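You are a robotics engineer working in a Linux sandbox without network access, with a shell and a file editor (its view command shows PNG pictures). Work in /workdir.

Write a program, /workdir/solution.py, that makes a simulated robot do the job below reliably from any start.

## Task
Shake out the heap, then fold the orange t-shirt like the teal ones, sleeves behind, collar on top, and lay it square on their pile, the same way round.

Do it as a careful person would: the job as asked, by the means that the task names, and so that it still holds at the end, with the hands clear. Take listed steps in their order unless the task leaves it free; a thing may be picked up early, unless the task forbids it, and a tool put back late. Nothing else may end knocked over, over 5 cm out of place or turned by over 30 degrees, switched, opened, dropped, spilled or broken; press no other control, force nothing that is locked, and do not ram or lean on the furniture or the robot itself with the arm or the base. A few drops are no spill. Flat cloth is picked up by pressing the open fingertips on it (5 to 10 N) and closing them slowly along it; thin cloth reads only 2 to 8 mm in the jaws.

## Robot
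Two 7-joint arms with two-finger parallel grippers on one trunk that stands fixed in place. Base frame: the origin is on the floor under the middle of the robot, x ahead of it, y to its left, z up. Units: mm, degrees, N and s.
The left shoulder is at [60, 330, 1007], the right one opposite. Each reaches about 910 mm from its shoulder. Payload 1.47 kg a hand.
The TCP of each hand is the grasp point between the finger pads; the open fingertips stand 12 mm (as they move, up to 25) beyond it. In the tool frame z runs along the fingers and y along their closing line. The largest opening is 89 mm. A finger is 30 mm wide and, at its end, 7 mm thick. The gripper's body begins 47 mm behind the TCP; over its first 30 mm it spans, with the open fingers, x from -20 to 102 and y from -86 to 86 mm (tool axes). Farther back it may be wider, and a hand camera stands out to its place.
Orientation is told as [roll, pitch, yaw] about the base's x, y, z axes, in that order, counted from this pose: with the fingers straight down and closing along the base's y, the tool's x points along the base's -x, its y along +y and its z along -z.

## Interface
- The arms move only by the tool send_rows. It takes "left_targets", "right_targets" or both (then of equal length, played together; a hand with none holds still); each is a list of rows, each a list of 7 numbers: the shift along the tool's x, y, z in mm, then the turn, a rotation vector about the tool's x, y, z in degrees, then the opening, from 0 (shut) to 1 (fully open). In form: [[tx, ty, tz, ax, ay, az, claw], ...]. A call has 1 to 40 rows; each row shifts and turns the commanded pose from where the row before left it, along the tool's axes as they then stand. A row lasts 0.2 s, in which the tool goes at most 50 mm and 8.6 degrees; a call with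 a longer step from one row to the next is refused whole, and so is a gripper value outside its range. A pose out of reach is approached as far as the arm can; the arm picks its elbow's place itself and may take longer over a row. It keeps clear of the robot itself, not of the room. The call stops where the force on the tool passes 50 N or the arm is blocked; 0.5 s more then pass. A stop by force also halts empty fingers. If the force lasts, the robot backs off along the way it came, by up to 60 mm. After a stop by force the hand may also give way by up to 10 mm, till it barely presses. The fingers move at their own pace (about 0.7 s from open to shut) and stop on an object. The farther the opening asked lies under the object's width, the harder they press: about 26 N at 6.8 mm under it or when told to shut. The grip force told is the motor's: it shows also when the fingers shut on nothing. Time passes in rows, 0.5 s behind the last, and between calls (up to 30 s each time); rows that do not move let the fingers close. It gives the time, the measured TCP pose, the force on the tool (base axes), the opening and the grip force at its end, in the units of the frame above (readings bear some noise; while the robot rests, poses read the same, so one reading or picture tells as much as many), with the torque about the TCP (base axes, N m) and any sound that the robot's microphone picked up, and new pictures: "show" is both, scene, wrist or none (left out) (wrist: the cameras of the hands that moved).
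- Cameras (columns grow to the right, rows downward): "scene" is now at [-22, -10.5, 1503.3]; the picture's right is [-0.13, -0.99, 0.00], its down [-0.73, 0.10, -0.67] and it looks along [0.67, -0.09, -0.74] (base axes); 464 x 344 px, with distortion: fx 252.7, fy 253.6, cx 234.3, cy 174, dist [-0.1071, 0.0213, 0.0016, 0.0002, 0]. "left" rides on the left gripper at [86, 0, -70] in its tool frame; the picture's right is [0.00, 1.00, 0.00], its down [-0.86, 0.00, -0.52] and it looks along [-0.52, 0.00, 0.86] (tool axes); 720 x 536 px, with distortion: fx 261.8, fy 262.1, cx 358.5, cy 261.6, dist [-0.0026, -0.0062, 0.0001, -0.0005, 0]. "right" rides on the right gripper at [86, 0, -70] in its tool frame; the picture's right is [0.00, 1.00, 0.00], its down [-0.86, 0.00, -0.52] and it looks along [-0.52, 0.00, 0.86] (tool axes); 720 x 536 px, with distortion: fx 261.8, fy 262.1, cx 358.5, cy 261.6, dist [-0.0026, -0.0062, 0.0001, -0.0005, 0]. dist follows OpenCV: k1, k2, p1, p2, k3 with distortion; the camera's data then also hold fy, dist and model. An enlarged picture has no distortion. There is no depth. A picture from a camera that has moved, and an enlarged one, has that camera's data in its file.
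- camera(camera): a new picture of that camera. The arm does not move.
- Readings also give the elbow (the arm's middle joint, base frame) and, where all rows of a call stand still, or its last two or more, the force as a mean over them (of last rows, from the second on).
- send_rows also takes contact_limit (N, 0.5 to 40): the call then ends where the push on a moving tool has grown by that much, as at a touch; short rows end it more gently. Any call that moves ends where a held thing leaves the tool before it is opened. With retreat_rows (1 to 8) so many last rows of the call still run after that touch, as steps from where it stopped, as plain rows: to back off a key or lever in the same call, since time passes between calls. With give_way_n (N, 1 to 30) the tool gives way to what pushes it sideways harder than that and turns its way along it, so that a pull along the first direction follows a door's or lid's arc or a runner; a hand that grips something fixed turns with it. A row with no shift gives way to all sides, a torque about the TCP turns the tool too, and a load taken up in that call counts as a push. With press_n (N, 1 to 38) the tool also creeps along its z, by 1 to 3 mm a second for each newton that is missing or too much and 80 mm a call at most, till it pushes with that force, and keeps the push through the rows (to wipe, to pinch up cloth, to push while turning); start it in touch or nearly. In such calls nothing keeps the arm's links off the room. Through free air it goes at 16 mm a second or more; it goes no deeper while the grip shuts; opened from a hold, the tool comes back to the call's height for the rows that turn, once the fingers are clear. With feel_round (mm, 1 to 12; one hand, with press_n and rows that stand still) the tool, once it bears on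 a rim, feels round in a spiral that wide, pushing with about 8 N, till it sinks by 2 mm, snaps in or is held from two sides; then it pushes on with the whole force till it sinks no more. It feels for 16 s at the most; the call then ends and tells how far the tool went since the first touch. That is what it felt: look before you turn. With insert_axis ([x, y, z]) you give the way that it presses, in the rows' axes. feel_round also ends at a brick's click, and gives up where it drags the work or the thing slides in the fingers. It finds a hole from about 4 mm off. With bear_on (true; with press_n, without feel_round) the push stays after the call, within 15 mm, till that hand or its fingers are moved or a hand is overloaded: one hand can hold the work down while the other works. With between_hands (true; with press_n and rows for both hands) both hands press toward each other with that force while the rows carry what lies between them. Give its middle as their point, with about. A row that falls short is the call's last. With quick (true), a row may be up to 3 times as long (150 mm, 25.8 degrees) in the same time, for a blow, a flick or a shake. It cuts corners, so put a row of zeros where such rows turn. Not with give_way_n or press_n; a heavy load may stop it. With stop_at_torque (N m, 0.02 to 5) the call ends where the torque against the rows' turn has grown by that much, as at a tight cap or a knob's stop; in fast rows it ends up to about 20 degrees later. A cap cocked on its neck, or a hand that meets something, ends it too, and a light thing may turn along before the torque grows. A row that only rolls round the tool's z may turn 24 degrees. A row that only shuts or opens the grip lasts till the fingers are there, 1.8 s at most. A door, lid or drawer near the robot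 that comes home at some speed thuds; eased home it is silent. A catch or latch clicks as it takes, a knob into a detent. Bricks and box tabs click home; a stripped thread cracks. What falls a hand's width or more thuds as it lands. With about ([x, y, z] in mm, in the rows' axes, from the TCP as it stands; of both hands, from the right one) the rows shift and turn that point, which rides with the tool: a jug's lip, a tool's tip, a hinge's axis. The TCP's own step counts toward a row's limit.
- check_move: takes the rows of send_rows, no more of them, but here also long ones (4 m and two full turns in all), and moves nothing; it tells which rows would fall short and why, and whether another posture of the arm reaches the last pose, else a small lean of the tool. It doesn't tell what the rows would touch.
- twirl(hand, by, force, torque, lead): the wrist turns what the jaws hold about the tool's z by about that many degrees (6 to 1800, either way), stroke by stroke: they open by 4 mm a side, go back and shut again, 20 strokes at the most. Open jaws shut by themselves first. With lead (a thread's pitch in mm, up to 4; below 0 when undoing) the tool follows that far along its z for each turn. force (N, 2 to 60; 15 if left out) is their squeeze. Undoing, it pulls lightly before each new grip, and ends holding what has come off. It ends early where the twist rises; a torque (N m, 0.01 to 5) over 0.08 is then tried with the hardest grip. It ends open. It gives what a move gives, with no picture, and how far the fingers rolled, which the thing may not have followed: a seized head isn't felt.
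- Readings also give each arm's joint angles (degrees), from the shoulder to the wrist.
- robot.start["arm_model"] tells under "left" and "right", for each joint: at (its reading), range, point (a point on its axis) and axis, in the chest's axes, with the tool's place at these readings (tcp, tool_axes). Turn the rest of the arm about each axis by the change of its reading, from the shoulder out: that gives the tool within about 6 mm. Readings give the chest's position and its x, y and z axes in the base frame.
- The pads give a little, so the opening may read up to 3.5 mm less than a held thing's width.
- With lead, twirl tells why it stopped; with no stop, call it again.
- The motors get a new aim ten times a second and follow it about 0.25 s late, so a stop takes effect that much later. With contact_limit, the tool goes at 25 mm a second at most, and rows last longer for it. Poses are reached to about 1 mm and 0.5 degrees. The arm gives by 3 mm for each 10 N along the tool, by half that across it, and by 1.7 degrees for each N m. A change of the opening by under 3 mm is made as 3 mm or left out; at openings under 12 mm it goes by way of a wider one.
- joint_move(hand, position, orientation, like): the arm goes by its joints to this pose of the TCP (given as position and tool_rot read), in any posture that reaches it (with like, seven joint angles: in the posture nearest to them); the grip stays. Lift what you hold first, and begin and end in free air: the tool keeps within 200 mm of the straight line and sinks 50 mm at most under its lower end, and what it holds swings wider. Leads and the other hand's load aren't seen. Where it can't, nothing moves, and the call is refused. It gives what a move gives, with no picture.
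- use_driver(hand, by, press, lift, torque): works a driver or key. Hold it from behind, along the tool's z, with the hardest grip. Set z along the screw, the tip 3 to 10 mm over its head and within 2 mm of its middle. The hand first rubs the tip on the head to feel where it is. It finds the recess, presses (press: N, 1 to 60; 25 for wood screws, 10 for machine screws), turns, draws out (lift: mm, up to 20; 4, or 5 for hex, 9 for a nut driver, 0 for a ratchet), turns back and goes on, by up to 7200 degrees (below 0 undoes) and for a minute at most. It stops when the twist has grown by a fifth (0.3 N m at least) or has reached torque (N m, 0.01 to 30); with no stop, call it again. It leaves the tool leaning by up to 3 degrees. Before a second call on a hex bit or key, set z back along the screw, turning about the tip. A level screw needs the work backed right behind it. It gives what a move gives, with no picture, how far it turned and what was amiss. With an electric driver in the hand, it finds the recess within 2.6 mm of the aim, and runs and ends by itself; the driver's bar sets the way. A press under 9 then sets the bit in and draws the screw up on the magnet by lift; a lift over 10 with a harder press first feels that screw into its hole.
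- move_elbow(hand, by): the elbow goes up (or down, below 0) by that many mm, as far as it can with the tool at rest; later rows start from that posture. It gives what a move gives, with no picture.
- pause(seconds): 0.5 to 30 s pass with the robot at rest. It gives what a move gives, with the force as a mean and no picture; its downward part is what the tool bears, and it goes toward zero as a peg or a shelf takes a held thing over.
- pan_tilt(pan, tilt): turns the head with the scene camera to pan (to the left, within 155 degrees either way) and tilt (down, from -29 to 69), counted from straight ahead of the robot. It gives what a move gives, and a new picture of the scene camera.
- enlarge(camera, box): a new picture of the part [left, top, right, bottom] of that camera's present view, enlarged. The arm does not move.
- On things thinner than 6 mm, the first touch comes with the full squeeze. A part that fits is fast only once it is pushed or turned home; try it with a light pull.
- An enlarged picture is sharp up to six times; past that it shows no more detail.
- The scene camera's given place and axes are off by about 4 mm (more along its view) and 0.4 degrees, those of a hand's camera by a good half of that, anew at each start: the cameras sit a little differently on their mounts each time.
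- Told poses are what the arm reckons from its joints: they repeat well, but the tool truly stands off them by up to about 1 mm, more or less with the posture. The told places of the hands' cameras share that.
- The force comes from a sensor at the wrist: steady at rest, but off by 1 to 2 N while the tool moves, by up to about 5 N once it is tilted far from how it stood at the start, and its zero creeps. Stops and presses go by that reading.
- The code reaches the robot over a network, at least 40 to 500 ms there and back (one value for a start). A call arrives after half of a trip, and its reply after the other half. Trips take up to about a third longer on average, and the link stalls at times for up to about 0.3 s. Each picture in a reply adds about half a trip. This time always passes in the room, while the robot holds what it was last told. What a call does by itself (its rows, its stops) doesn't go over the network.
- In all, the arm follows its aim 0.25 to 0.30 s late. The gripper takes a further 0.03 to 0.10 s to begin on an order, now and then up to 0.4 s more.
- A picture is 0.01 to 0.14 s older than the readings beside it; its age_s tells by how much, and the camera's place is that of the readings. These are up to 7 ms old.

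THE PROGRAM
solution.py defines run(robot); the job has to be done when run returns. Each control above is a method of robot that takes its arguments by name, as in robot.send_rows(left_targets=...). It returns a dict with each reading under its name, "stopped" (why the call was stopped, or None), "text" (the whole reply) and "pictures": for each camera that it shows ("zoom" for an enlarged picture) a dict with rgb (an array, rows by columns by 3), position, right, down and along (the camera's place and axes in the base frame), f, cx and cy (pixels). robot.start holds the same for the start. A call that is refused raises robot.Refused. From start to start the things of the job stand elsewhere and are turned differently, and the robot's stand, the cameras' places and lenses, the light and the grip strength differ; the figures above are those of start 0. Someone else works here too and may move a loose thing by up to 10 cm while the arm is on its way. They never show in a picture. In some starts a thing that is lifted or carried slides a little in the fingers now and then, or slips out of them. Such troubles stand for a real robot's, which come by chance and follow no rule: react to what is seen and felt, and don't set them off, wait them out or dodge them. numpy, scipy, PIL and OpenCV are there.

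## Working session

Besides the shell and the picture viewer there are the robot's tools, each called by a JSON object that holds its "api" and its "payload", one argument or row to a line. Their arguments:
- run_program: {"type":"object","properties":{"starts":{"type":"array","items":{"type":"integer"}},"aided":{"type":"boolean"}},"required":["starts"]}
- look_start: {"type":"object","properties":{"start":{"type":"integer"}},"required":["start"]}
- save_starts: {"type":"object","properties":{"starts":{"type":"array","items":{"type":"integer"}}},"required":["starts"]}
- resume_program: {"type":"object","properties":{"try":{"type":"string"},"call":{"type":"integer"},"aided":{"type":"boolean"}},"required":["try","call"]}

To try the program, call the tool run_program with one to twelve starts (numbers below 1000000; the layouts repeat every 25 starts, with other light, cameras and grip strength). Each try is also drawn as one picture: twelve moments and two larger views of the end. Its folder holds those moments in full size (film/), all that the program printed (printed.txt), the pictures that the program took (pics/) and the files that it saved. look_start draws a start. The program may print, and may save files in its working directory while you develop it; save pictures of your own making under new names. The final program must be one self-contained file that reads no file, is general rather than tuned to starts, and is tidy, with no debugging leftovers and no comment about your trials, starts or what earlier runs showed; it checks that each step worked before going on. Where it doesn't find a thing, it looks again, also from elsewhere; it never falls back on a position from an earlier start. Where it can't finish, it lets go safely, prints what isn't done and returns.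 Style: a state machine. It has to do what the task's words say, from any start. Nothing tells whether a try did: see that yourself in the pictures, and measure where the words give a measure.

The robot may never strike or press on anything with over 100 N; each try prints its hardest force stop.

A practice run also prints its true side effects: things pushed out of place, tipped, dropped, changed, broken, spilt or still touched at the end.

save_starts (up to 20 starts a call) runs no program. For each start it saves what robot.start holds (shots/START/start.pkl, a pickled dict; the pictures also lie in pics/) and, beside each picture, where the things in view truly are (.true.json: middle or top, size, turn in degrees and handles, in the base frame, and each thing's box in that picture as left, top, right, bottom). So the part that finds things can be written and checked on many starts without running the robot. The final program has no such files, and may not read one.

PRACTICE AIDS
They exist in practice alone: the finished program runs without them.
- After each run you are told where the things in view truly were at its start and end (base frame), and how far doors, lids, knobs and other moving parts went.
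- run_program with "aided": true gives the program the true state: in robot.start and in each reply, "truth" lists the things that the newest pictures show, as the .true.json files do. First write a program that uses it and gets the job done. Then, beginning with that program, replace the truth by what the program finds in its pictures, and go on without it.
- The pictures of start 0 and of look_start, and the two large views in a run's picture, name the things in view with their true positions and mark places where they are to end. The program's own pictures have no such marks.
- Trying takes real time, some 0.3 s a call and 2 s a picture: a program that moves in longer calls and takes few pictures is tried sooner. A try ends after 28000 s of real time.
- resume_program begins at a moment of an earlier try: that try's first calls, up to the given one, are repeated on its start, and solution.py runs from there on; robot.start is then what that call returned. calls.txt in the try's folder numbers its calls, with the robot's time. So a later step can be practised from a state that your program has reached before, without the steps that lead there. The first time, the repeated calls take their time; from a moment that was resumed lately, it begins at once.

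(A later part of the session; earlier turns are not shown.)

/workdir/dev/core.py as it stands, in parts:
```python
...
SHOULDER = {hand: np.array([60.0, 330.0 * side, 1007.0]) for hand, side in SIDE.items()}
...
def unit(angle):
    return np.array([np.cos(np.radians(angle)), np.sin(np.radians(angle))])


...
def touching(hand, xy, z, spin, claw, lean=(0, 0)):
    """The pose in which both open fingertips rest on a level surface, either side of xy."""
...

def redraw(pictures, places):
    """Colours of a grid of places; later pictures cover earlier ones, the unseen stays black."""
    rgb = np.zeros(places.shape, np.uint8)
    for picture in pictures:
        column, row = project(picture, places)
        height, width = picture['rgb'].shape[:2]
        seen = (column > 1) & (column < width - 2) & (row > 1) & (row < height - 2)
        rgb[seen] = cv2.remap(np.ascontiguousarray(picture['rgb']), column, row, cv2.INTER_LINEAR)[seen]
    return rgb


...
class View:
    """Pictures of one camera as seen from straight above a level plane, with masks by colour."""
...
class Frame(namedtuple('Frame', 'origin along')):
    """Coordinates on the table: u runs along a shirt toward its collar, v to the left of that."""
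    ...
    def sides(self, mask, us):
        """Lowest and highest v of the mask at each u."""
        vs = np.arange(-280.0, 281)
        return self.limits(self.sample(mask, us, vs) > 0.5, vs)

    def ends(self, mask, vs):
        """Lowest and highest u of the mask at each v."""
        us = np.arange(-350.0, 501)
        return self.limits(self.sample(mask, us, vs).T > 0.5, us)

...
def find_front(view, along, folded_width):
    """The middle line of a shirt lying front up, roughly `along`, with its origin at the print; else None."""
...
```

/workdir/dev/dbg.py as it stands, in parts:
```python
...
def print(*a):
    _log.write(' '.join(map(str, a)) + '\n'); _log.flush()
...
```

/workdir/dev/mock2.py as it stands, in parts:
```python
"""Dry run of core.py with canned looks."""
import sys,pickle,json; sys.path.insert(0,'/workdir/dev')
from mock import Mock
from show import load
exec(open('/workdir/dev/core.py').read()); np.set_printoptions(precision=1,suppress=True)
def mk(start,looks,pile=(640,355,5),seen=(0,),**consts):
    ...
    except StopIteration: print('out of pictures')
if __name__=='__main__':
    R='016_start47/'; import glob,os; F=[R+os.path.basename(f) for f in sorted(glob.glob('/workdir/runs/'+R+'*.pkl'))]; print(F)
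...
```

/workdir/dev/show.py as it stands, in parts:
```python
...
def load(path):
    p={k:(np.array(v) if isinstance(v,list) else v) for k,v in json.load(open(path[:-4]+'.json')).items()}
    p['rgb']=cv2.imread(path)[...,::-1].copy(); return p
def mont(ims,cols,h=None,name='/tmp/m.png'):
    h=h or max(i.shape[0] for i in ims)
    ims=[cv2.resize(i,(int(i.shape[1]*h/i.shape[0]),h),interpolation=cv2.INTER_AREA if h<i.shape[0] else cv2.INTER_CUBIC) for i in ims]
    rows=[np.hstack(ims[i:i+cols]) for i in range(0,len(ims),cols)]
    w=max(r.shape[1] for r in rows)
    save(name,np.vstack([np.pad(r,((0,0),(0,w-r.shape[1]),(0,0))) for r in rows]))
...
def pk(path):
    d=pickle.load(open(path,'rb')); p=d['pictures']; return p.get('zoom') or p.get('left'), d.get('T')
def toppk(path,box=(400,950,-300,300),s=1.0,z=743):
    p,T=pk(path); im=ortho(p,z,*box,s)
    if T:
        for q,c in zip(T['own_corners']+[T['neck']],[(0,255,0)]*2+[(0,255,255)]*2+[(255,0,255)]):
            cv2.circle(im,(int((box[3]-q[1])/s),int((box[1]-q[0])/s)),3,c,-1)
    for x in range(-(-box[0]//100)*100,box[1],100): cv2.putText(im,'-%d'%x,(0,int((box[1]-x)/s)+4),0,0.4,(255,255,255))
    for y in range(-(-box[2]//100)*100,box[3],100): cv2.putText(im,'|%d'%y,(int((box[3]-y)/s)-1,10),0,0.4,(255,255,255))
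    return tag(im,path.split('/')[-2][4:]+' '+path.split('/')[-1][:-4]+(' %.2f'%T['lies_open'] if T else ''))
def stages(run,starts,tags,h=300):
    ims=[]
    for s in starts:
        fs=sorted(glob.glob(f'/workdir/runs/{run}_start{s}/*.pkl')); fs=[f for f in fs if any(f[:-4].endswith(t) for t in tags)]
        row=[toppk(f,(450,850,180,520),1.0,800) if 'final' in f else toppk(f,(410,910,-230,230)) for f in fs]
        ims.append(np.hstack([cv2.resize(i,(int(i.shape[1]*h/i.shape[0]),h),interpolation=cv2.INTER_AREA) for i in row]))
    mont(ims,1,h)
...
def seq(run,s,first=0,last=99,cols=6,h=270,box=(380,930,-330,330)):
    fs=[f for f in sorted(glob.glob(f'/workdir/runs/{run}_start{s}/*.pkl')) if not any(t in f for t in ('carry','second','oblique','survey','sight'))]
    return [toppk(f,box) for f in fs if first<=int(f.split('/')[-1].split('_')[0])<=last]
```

```bash
cd /workdir/dev; cat > edges.py <<'E'
import sys,glob,pickle,re; sys.path.insert(0,'/workdir/dev')
exec(open('/workdir/dev/core.py').read()); np.set_printoptions(precision=0,suppress=True,linewidth=200)
def V(f,z,gap=7):
    d=pickle.load(open(f,'rb')); return View([d['pictures']['left'],d['pictures']['zoom']],z,gap),d
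def report(run,starts):
    for s in starts:
        fs=sorted(glob.glob(f'/workdir/runs/{run}_start{s}/*.pkl'))
        for i,f in enumerate(fs):
            if not f.endswith('carry.pkl') or i+2>=len(fs) or 'final' not in fs[i+2]: continue
            g=[x for x in fs[:i] if x.endswith(('_tuck.pkl','sight_pile.pkl'))][-1]
            v,d=V(g,743); fr=find_front(v,unit(0),184); lo,hi=fr.sides(v.shirt,np.array([-240.,-140,-40,10,60,110,135]))
            (vl,d),(vr,_)=V(fs[i+1],794,35),V(fs[i+2],794,35); P=d['P']; pf=Frame(np.array(P['centre'][:2]),unit(P['yaw']+90))
            us=np.array([-90.,-50,0,40,70]); L=pf.sides(vl.shirt,us)[1]; R=pf.sides(vr.shirt,us)[0]
            n,fa=pf.ends(vr.shirt,np.array([-70.,-45,0,45,70]))
            print(s,'strip L',np.int_(hi),'R',np.int_(-lo),'| L',np.int_(L),'R',np.int_(-R),'near',np.int_(n[::2]),'far',np.int_(fa))
if __name__=='__main__': report(sys.argv[1],sys.argv[2:])
E
python3 edges.py 019 26 27 25 31 34 32 28 29 30 36 38 33; grep -h "edge" /workdir/runs/019_start*/log.txt | awk '{print $6,$8}' | uniq
```

```text
26 strip L [96 88 82 81 81 82 83] R [95 88 89 88 89 90 90] | L [86 87 89 95 99] R [ 89  96 102 110 114] near [-121 -116 -117] far [105 109 104 118 105]
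27 strip L [99 88 82 81 82 85 84] R [91 90 90 91 92 93 92] | L [ 87  95  97 103 105] R [ 88  94 103 108 106] near [-107 -105 -110] far [106 119 105 110 107]
25 strip L [89 85 85 81 82 86 87] R [84 87 83 82 85 87 86] | L [ 85  95  94 101 102] R [ 88  96 101 105 104] near [-117 -118 -116] far [113 110 107 111  98]
31 strip L [92 85 84 84 85 85 88] R [89 88 88 88 89 88 84] | L [ 86  92 100 106 108] R [92 90 92 91 86] near [-105  -95 -113] far [104 116 103 104 103]
34 strip L [91 84 81 80 81 83 83] R [85 84 85 87 88 89 87] | L [ 85  89  97 106 110] R [ 83  86  93  97 103] near [-106  -92 -107] far [104 117 105 110 105]
32 strip L [96 90 85 85 85 88 89] R [89 96 96 96 96 94 89] | L [ 97 102 111 120 124] R [ 92  99 100  92  89] near [-114 -112 -114] far [105 114 107 106 115]
28 strip L [95 88 84 84 85 88 89] R [94 87 86 85 84 83 83] | L [ 92  92  97 102 105] R [82 86 88 91 91] near [-117 -112 -115] far [104 108  95 108  95]
29 strip L [94 84 80 79 79 81 81] R [89 87 87 87 87 87 88] | L [ 84  93 107 113 100] R [85 90 89 85 82] near [-123 -114 -134] far [87 90 81 75 85]
30 strip L [95 86 82 81 84 87 87] R [83 86 86 84 84 82 81] | L [85 86 91 81 78] R [ 90  95  99 101 104] near [-120 -120 -118] far [104  96 100 103  93]
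30 strip L [95 85 80 79 78 79 79] R [87 87 89 88 89 91 91] | L [86 88 90 94 93] R [89 94 94 92 92] near [-119 -123 -123] far [ 98 103  94 103  96]
36 strip L [95 89 86 85 86 87 88] R [88 90 91 89 88 88 86] | L [ 89  94  98 106 104] R [88 89 93 94 92] near [-116 -102 -115] far [101  96  86 101  93]
38 strip L [95 89 85 83 84 86 88] R [93 90 89 89 87 87 86] | L [ 90 102 111 120 115] R [85 87 85 83 81] near [-114 -108 -120] far [107 114  95 100  93]
33 strip L [92 85 83 81 82 84 86] R [81 89 90 92 93 94 95] | L [85 92 90 92 91] R [ 89  95 100 105 107] near [-119 -121 -118] far [101 104  97 106 101]
736.7 778.7
736.9000380771678 779.9000380771678
736.8 775.8
736.9 779.9
the within
736.7000761542777 776.7000761542777
736.5 778.5
the within
736.7 776.7
the within
736.8000380771678 778.8000380771678
736.9000761542776 775.9000761542776
736.7 780.7
735.6000761542776 782.6000761542776
736.4000380771678 782.4000380771678
```

```bash
cd /workdir/dev; python3 - <<'E'
from show import *
import glob
ims=[]
for s in [28, 29, 30, 36, 38, 33]:
    fs=sorted(glob.glob(f'/workdir/runs/019_start{s}/*.pkl')); i=[k for k,f in enumerate(fs) if 'carry' in f][0]
    g=[x for x in fs[:i] if x.endswith(('_tuck.pkl','sight_pile.pkl'))][-1]
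    ims.append(toppk(g,(420,900,-140,160),1.0))
    r=pk(fs[i+3])[0]['rgb']; w=r.shape[1]; ims.append(np.ascontiguousarray(r[:,w//7:w-w//7]))
mont(ims,6,430)
E
```

```text
(no output)
```

View /tmp/m.png

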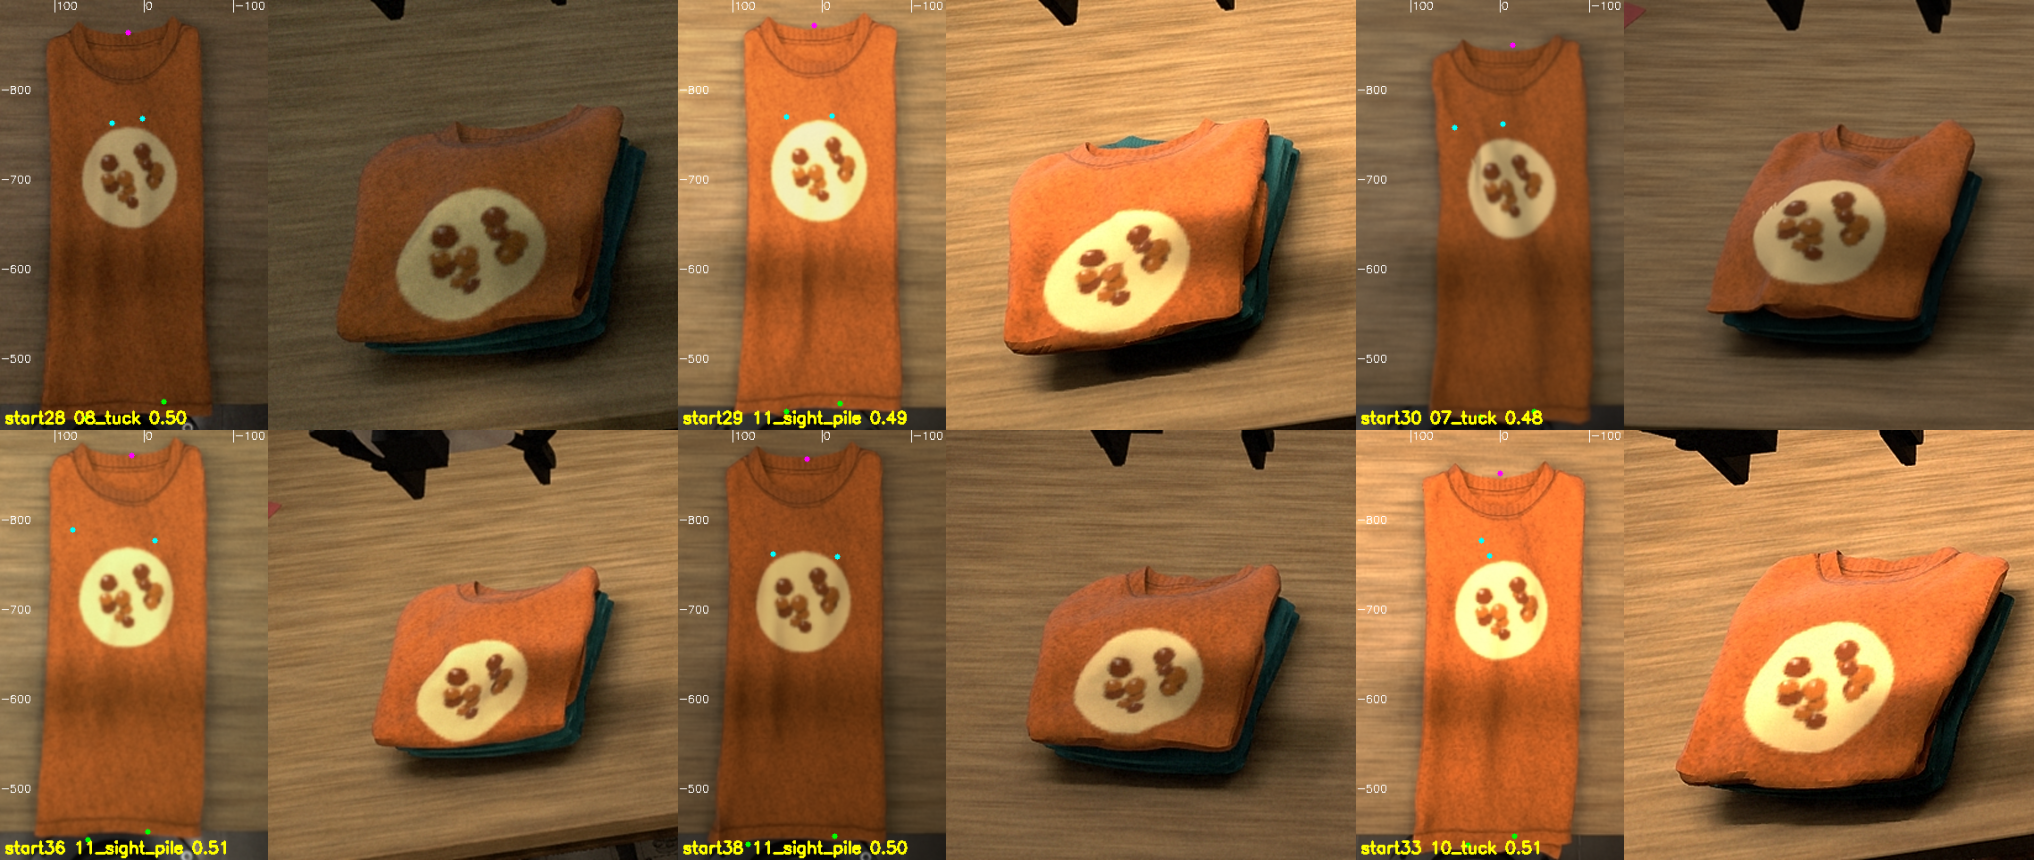

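```bash
cd /workdir; grep -v "^     T" runs/019_start32/log.txt | sed 's/ q\[[^]]*\]//g' | cut -c1-210 | grep -B22 -A3 BASKET | head -75; cd dev; python3 - <<'E'
from show import *
mont(seq('019',32,12,30,box=(380,1000,-480,330)),5,330)
E
```

```text
   find_hanging Hanging(depth=428.0, middle=10.114658743775369, print_seen=False)
#131 draw_out<shake_out t=357.9 w=1621 l [478, 158, 747] op3.5 F[1.8, -0.5, 5.9] e287 | r [478, -161, 746] op2.7 F[0.4, 0.8, 2.2] e-289
#132 release<draw_out<shake_out t=360.4 w=1636 l [468, 159, 834] op26.9 F[0.0, -0.6, -0.3] e311 | r [470, -161, 834] op27.3 F[-0.8, -0.4, -0.7] e-311
== look table 736.8000380771678
#133 park<look t=362.4 w=1641 l [600, 220, 916] op26.9 F[0.0, -0.1, 0.0] e304 | r [469, -162, 833] op27.3 F[-0.2, -0.4, -0.6] e-312
#134 park<look t=364.3 w=1642 l [600, 220, 916] op26.9 F[0.2, -0.1, -0.2] e304 | r [600, -221, 917] op27.3 F[-0.4, -0.2, -0.4] e-304
#135 pictures_from<pictures_from<overview t=367.4 w=1646 l [610, 51, 1147] op88.5 F[0.0, 0.1, 0.1] e264 | r [600, -220, 917] op27.3 F[-0.3, -0.3, -0.5] e-304
   edge 447.0 lane 9.0 table 736.8000380771678 pile_top 778.8000380771678 obst 631.0 -214.0 0 None
   find_front None
== shake_out table 736.8000380771678
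   find_ends [array([857.27,  27.78]), array([481.19, 178.3 ])]
#137 take<take_ends<shake_out t=373.1 w=1654 l [493, 178, 871] op37.4 F[0.1, 0.0, 0.0] e318 | r [862, 28, 881] op35.9 F[-0.8, 0.2, 0.0] e-114
   still [493.66 178.3 ] 0.66 0.01
   still [860.85  27.78] 0.85 0.02
#138 pinch<take<take_ends t=376.5 w=1661 l [492, 179, 749] op37.4 F[0.1, 0.2, 0.2] e297 | r [833, 28, 763] op35.9 F[-2.3, -0.1, 6.4] e-102
#139 press<pinch<take<take_ends t=378.0 w=1671 l [495, 177, 745] op37.8 F[-1.8, -0.5, 7.0] e295 | r [834, 29, 763] op35.9 F[-2.7, 0.2, 6.1] e-104
#140 pinch<take<take_ends<shake_out t=380.2 w=1684 l [495, 171, 745] op2.3 F[0.7, 1.4, 7.1] e293 | r [837, 33, 762] op0.0 F[-1.7, -2.0, 6.4] e-108
shake_out: no cloth in the right hand
== recover table 736.8000380771678
#141 recover t=381.3 w=1691 l [495, 171, 745] op2.3 F[0.4, 1.5, 7.5] e292 | r [837, 34, 764] op0.0 F[-1.2, -2.5, 8.7] e-108
#142 release<recover t=383.9 w=1705 l [486, 171, 831] op40.2 F[-0.2, -0.1, 0.3] e312 | r [826, 34, 848] op40.2 F[-0.5, 0.0, 0.1] e-83
#143 withdraw<recover t=385.4 w=1707 l [486, 221, 851] op35.1 F[-0.4, -0.2, 0.1] e323 | r [827, -16, 868] op35.9 F[-1.1, -0.1, -0.4] e-82
BASKET [890.0, -333.0, 780.0] [835.0, -334.0, 780.0]
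#144 park<withdraw<recover t=388.5 w=1709 l [486, 221, 852] op35.1 F[0.2, 0.0, 0.0] e323 | r [599, -219, 917] op35.9 F[-0.3, -0.1, -0.8] e-303
#145 park<withdraw<recover t=390.7 w=1711 l [600, 220, 917] op35.1 F[-0.2, -0.2, -0.1] e306 | r [600, -219, 917] op35.9 F[-0.3, -0.3, -0.6] e-302
== look table 736.8000380771678
#146 park<look t=391.9 w=1712 l [600, 220, 917] op35.1 F[-0.1, -0.1, 0.0] e306 | r [600, -219, 917] op35.9 F[-0.3, -0.3, -0.6] e-302
#147 park<look t=393.0 w=1713 l [600, 220, 917] op35.1 F[-0.1, 0.0, -0.1] e306 | r [600, -219, 917] op35.9 F[-0.4, -0.3, -0.7] e-302
#148 pictures_from<pictures_from<overview t=395.5 w=1717 l [610, 50, 1147] op88.9 F[0.6, 0.1, 0.6] e266 | r [600, -220, 917] op35.9 F[-0.5, -0.3, -0.2] e-303
   edge 447.0 lane 9.0 table 736.8000380771678 pile_top 778.8000380771678 obst 631.0 -177.0 1 None
   find_front None
== shake_out table 736.8000380771678
   find_ends [array([856.8 ,  66.99]), array([464.1 , 157.44])]
#150 take<take_ends<shake_out t=400.8 w=1725 l [475, 157, 869] op37.4 F[0.1, 0.0, 0.3] e316 | r [860, 68, 881] op35.9 F[-0.7, 0.3, 0.0] e-128
   still [475.28 157.44] 0.56 0.01
   still [860.38  66.99] 0.89 0.01
#151 pinch<take<take_ends t=404.0 w=1732 l [474, 158, 748] op37.4 F[0.3, 0.0, 0.6] e295 | r [832, 68, 763] op35.9 F[-2.9, -0.4, 6.2] e-115
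#152 press<pinch<take<take_ends t=405.5 w=1743 l [475, 156, 746] op37.8 F[-0.9, -0.4, 5.9] e294 | r [834, 68, 763] op35.9 F[-2.7, 0.2, 6.3] e-118
#153 pinch<take<take_ends<shake_out t=407.6 w=1760 l [477, 151, 747] op5.9 F[0.6, 1.6, 7.2] e292 | r [837, 73, 763] op0.0 F[-1.7, -2.0, 8.1] e-126
shake_out: no cloth in the right hand
== recover table 736.8000380771678
#154 recover t=408.7 w=1769 l [477, 151, 747] op5.9 F[-0.3, 1.6, 7.2] e292 | r [837, 76, 768] op0.0 F[-0.4, -1.3, 16.8] e-123
#155 release<recover t=411.2 w=1785 l [467, 151, 833] op39.8 F[-0.2, -0.3, -0.1] e311 | r [825, 74, 848] op40.2 F[-0.6, -0.1, -0.5] e-87
#156 withdraw<recover t=412.8 w=1787 l [467, 200, 853] op35.5 F[0.0, 0.2, -0.1] e322 | r [825, 24, 868] op35.9 F[-1.0, -0.1, -0.1] e-79
BASKET [835.0, -334.0, 780.0] [825.0, -326.0, 780.0]
#157 park<withdraw<recover t=416.1 w=1789 l [467, 200, 853] op35.5 F[0.0, -0.4, 0.2] e322 | r [600, -219, 917] op35.9 F[-0.6, -0.4, -0.2] e-303
#158 park<withdraw<recover t=418.2 w=1791 l [601, 220, 917] op35.5 F[0.2, -0.1, -0.1] e303 | r [600, -220, 917] op35.9 F[-0.4, -0.4, -0.3] e-303
== look table 736.8000380771678
```

View /tmp/m.png

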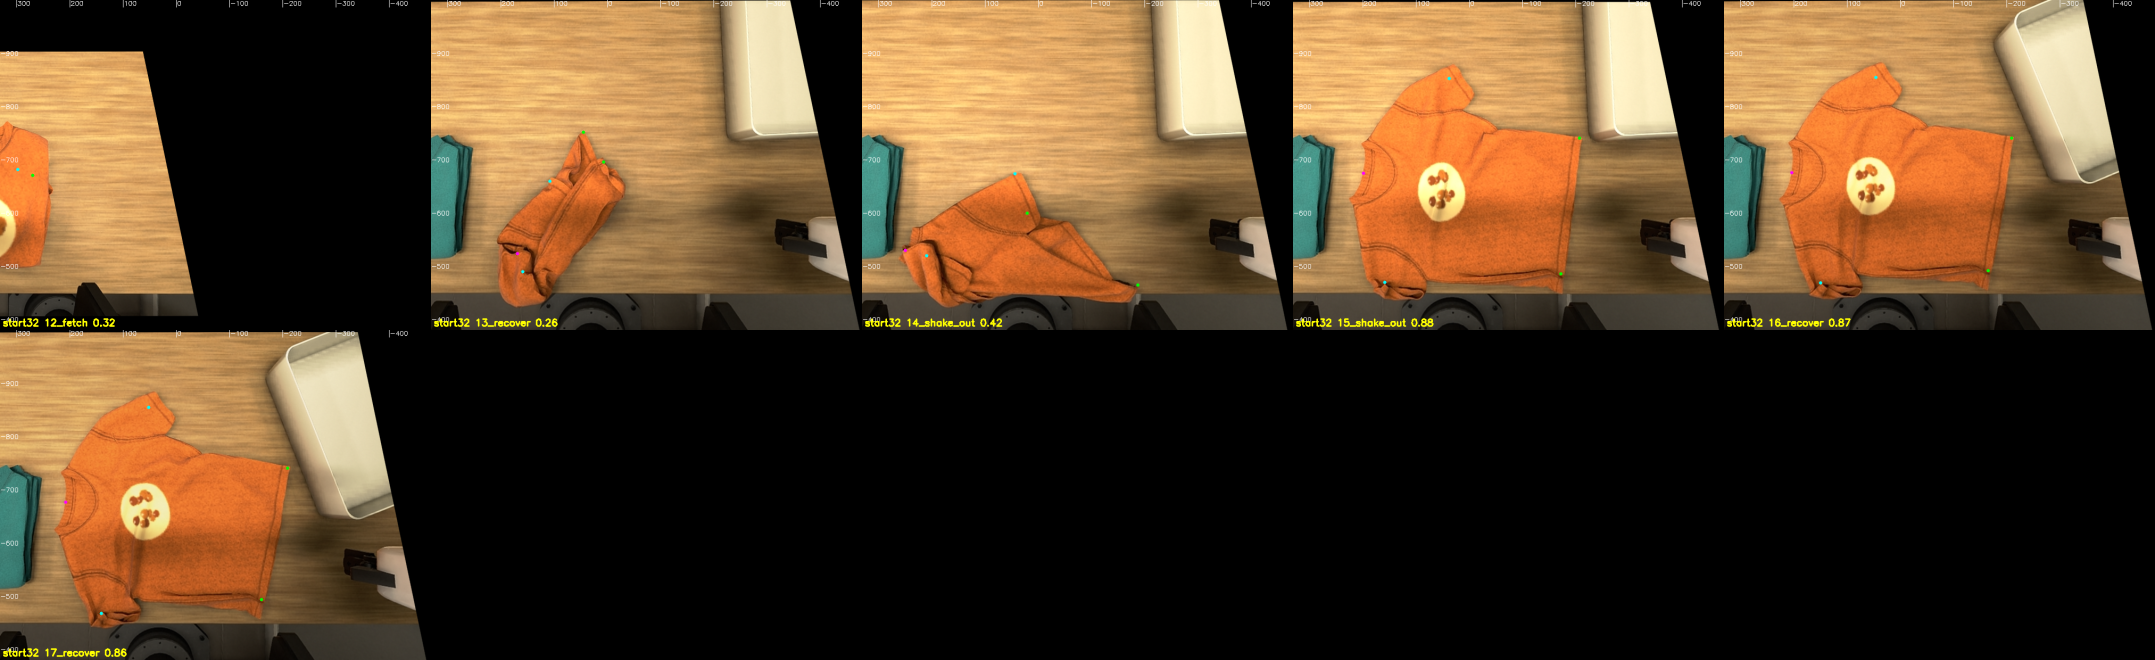

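```bash
cd /workdir/dev; python3 - <<'E'
exec(open('core.py').read()); np.set_printoptions(precision=0,suppress=True)
for d in (740,780,800,820,835,845,855,865,875):
    xy=SHOULDER['right'][:2]+d*unit(24)
    print(d,[(s,int(np.hypot(*touching('right',xy,740,s,.42)[3:5]))) for s in (0,30,60)])
import glob,re,json
for run in ('017','018','019'):
  for d in sorted(glob.glob(f'/workdir/runs/{run}_start*')):
    L=open(d+'/log.txt').read().split('\n'); T=None; o=[]
    for i,l in enumerate(L):
        if l.startswith('     T'): T=l
        if l.startswith(('== tuck','== stack')):
            c=np.array(json.loads(T[7:T.index(']]')+2])); n=json.loads(re.findall(r'\]\] (\[[^]]*\])',T)[0])
            h=sorted(c[:2].tolist(),key=lambda q:q[1]) if not o else None
            if not o: order=np.argsort(c[:2,1])
            o.append(' '.join('(%d,%d,%d)'%(q[0],q[1]-n[1],q[2]-740) for q in c[:2][order]))
        if l.startswith('FINAL'):
            c=np.array(re.findall(r'\((-?\d+), (-?\d+)\)',l),int); print(d[-11:],' | '.join(o),'=> R',c[2,1],'L',c[3,1]); o=[]
E
grep -E "^#14[34] " /workdir/runs/019_start32/log.txt | cut -c1-260
```

```text
740 [(0, 11), (30, 10), (60, 12)]
780 [(0, 22), (30, 20), (60, 25)]
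800 [(0, 27), (30, 25), (60, 31)]
820 [(0, 34), (30, 31), (60, 40)]
835 [(0, 39), (30, 35), (60, 48)]
845 [(0, 44), (30, 39), (60, 56)]
855 [(0, 49), (30, 43), (60, 72)]
865 [(0, 57), (30, 48), (60, 72)]
875 [(0, 74), (30, 56), (60, 73)]
017_start25 (434,-142,7) (429,163,-4) | (434,-14,-3) (427,156,-6) | (434,-39,0) (436,38,-18) | (442,-146,22) (459,163,9) | (459,-78,1) (444,151,18) | (454,-81,1) (437,62,-3) => R -88 L 92
017_start26 (438,-144,1) (443,172,4) | (445,-10,10) (448,177,7) | (449,-8,7) (440,52,0) => R -117 L 113
017_start27 (445,-144,3) (435,167,1) | (441,-15,-1) (434,163,1) | (443,-23,1) (439,33,-7) => R -97 L 103
017_start32 (444,-131,4) (441,170,16) | (431,-165,10) (435,138,13) | (435,-17,-3) (440,146,15) | (442,-35,-8) (438,46,-5) => R -91 L 89
017_start33 (443,-159,12) (422,149,-7) | (443,-10,-1) (424,155,-8) | (443,-20,0) (436,57,-23) => R -112 L 95
017_start35 (428,-128,-7) (428,166,-2) | (442,-9,-9) (430,165,-7) | (439,-30,-5) (435,72,-14) => R -86 L 105
017_start37 (434,-144,10) (432,169,4) | (441,-12,-9) (430,165,-1) | (440,-30,-7) (433,46,-10) => R -97 L 91
017_start38 (442,-153,4) (443,164,7) | (443,-11,8) (451,167,6) | (447,-30,9) (443,58,5) => R -94 L 97
017_start39 (450,-156,10) (444,161,2) | (455,-19,1) (444,155,3) | (456,-38,1) (441,31,2) => R -97 L 96
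017_start45 (433,-141,11) (433,162,-8) | (444,-19,1) (430,149,-13) | (445,-29,1) (432,46,-16) => R -95 L 88
017_start47 (440,-156,14) (435,154,12) | (444,-18,0) (437,154,13) | (448,-29,1) (436,54,-2) => R -98 L 102
018_start50 (445,-150,15) (433,151,9) | (445,-7,0) (435,155,9) | (445,-7,0) (435,155,9) | (447,-18,1) (442,42,-8) => R -99 L 91
018_start50 (439,-154,12) (435,152,3) | (441,-24,-3) (432,140,2) | (443,-50,0) (440,19,-9) => R -94 L 91
018_start51 (441,-127,10) (445,174,2) | (447,-9,1) (447,173,5) | (448,-19,2) (447,54,10) => R -107 L 103
018_start51 (439,-164,10) (438,143,12) | (445,-50,1) (443,141,12) | (450,-58,2) (448,39,3) => R -86 L 100
018_start52 (440,-149,3) (439,159,1) | (446,-13,1) (446,160,1) | (452,-22,1) (441,49,4) => R -108 L 113
018_start52 (462,-129,1) (447,100,2) | (447,-57,9) (442,89,-17) | (447,-52,5) (411,94,-9) => R -77 L 79
018_start54 (451,-128,10) (444,167,3) | (461,0,2) (444,161,1) | (459,-25,1) (443,48,5) => R -113 L 98
018_start54 (443,-132,20) (453,165,12) | (454,-31,2) (455,165,11) | (456,-37,2) (454,49,2) => R -77 L 103
018_start55 (431,-150,9) (431,153,-15) | (438,-12,-4) (433,158,-11) | (442,-28,-8) (433,39,-15) => R -94 L 103
018_start55 (430,-159,-10) (439,141,13) | (438,-21,-10) (437,147,7) | (441,-29,-8) (436,38,-2) => R -100 L 92
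018_start55 (438,-164,14) (442,129,10) | (440,-45,-3) (438,125,8) | (442,-63,-1) (438,9,-7) | (442,-62,0) (441,22,0) => R -87 L 103
018_start56 (441,-139,-2) (442,166,0) | (445,-9,0) (446,171,0) | (447,-15,1) (442,45,2) => R -102 L 110
018_start56 (432,-154,5) (442,143,10) | (438,-53,-4) (441,144,10) | (443,-70,0) (441,33,-2) => R -88 L 103
018_start56 (451,-162,13) (439,142,14) | (442,-29,-2) (438,138,13) | (444,-37,0) (441,27,0) => R -92 L 100
018_start57 (437,-142,9) (431,160,-12) | (453,2,2) (430,163,4) | (453,-6,2) (429,77,-1) => R -89 L 103
018_start57 (428,-141,-9) (442,168,9) | (440,0,-13) (444,173,9) | (441,-11,-8) (442,59,1) => R -98 L 94
018_start58 (455,-132,11) (438,168,13) | (457,-22,2) (434,157,8) | (460,-29,2) (441,45,-2) => R -92 L 106
018_start58 (445,-175,8) (438,150,-4) | (449,-10,1) (442,151,8) | (452,-28,1) (444,46,2) => R -86 L 104
018_start59 (446,-116,14) (449,182,3) | (467,-96,5) (454,150,5) | (467,-89,9) (475,162,2) | (467,-113,11) (481,32,3) => R -109 L 94
018_start60 (436,-137,3) (432,164,-11) | (442,-2,-4) (433,157,-11) | (445,-21,0) (430,58,-12) => R -97 L 105
019_start25 (442,-141,11) (432,153,2) | (444,-24,-1) (430,142,2) | (452,-42,2) (438,5,5) => R -101 L 86
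019_start26 (444,-167,7) (439,148,1) | (443,-27,1) (440,146,0) | (446,-51,1) (441,22,1) => R -112 L 95
019_start27 (444,-134,1) (443,169,2) | (447,-30,1) (443,171,8) | (448,-49,2) (439,56,-2) => R -102 L 106
019_start28 (440,-154,-2) (436,156,0) | (449,-30,8) (438,155,-4) | (452,-40,8) (433,48,2) => R -89 L 102
019_start29 (442,-156,1) (442,166,-1) | (444,-12,1) (443,164,0) | (450,-29,1) (441,31,1) => R -77 L 113
019_start30 (427,-154,-1) (424,153,7) | (442,-8,-11) (428,157,-5) | (441,-24,-8) (435,36,-1) => R -104 L 77
019_start30 (432,-163,0) (425,139,-6) | (443,-44,-20) (426,136,-11) | (440,-66,-17) (433,-1,-15) => R -90 L 86
019_start31 (444,-140,3) (445,171,2) | (447,-13,1) (444,166,2) | (450,-28,2) (445,31,1) => R -72 L 106
019_start32 (445,-128,13) (432,166,0) | (472,4,6) (433,168,4) | (467,-23,2) (433,93,-5) => R -95 L 118
019_start33 (432,-141,5) (432,165,12) | (446,-8,1) (430,158,12) | (447,-16,1) (437,36,-9) => R -106 L 83
019_start34 (447,-143,3) (445,166,1) | (453,1,4) (448,168,2) | (459,-11,2) (445,38,1) => R -104 L 112
019_start36 (439,-145,5) (441,158,4) | (449,9,1) (444,165,4) | (452,-18,1) (443,49,2) => R -87 L 101
019_start38 (445,-152,0) (443,160,1) | (442,-9,4) (442,157,3) | (447,-31,1) (438,66,1) => R -77 L 117
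#143 withdraw<recover t=385.4 w=1707 l [486, 221, 851] op35.1 F[-0.4, -0.2, 0.1] e323 q[11, -6, 3, 145, -6, 27, 21] | r [827, -16, 868] op35.9 F[-1.1, -0.1, -0.4] e-82 q[66, 84, -74, 82, -17, -14, 96]
#144 park<withdraw<recover t=388.5 w=1709 l [486, 221, 852] op35.1 F[0.2, 0.0, 0.0] e323 q[11, -6, 3, 145, -7, 27, 21] | r [599, -219, 917] op35.9 F[-0.3, -0.1, -0.8] e-303 q[12, 16, 0, 100, 0, 63, 11]
```

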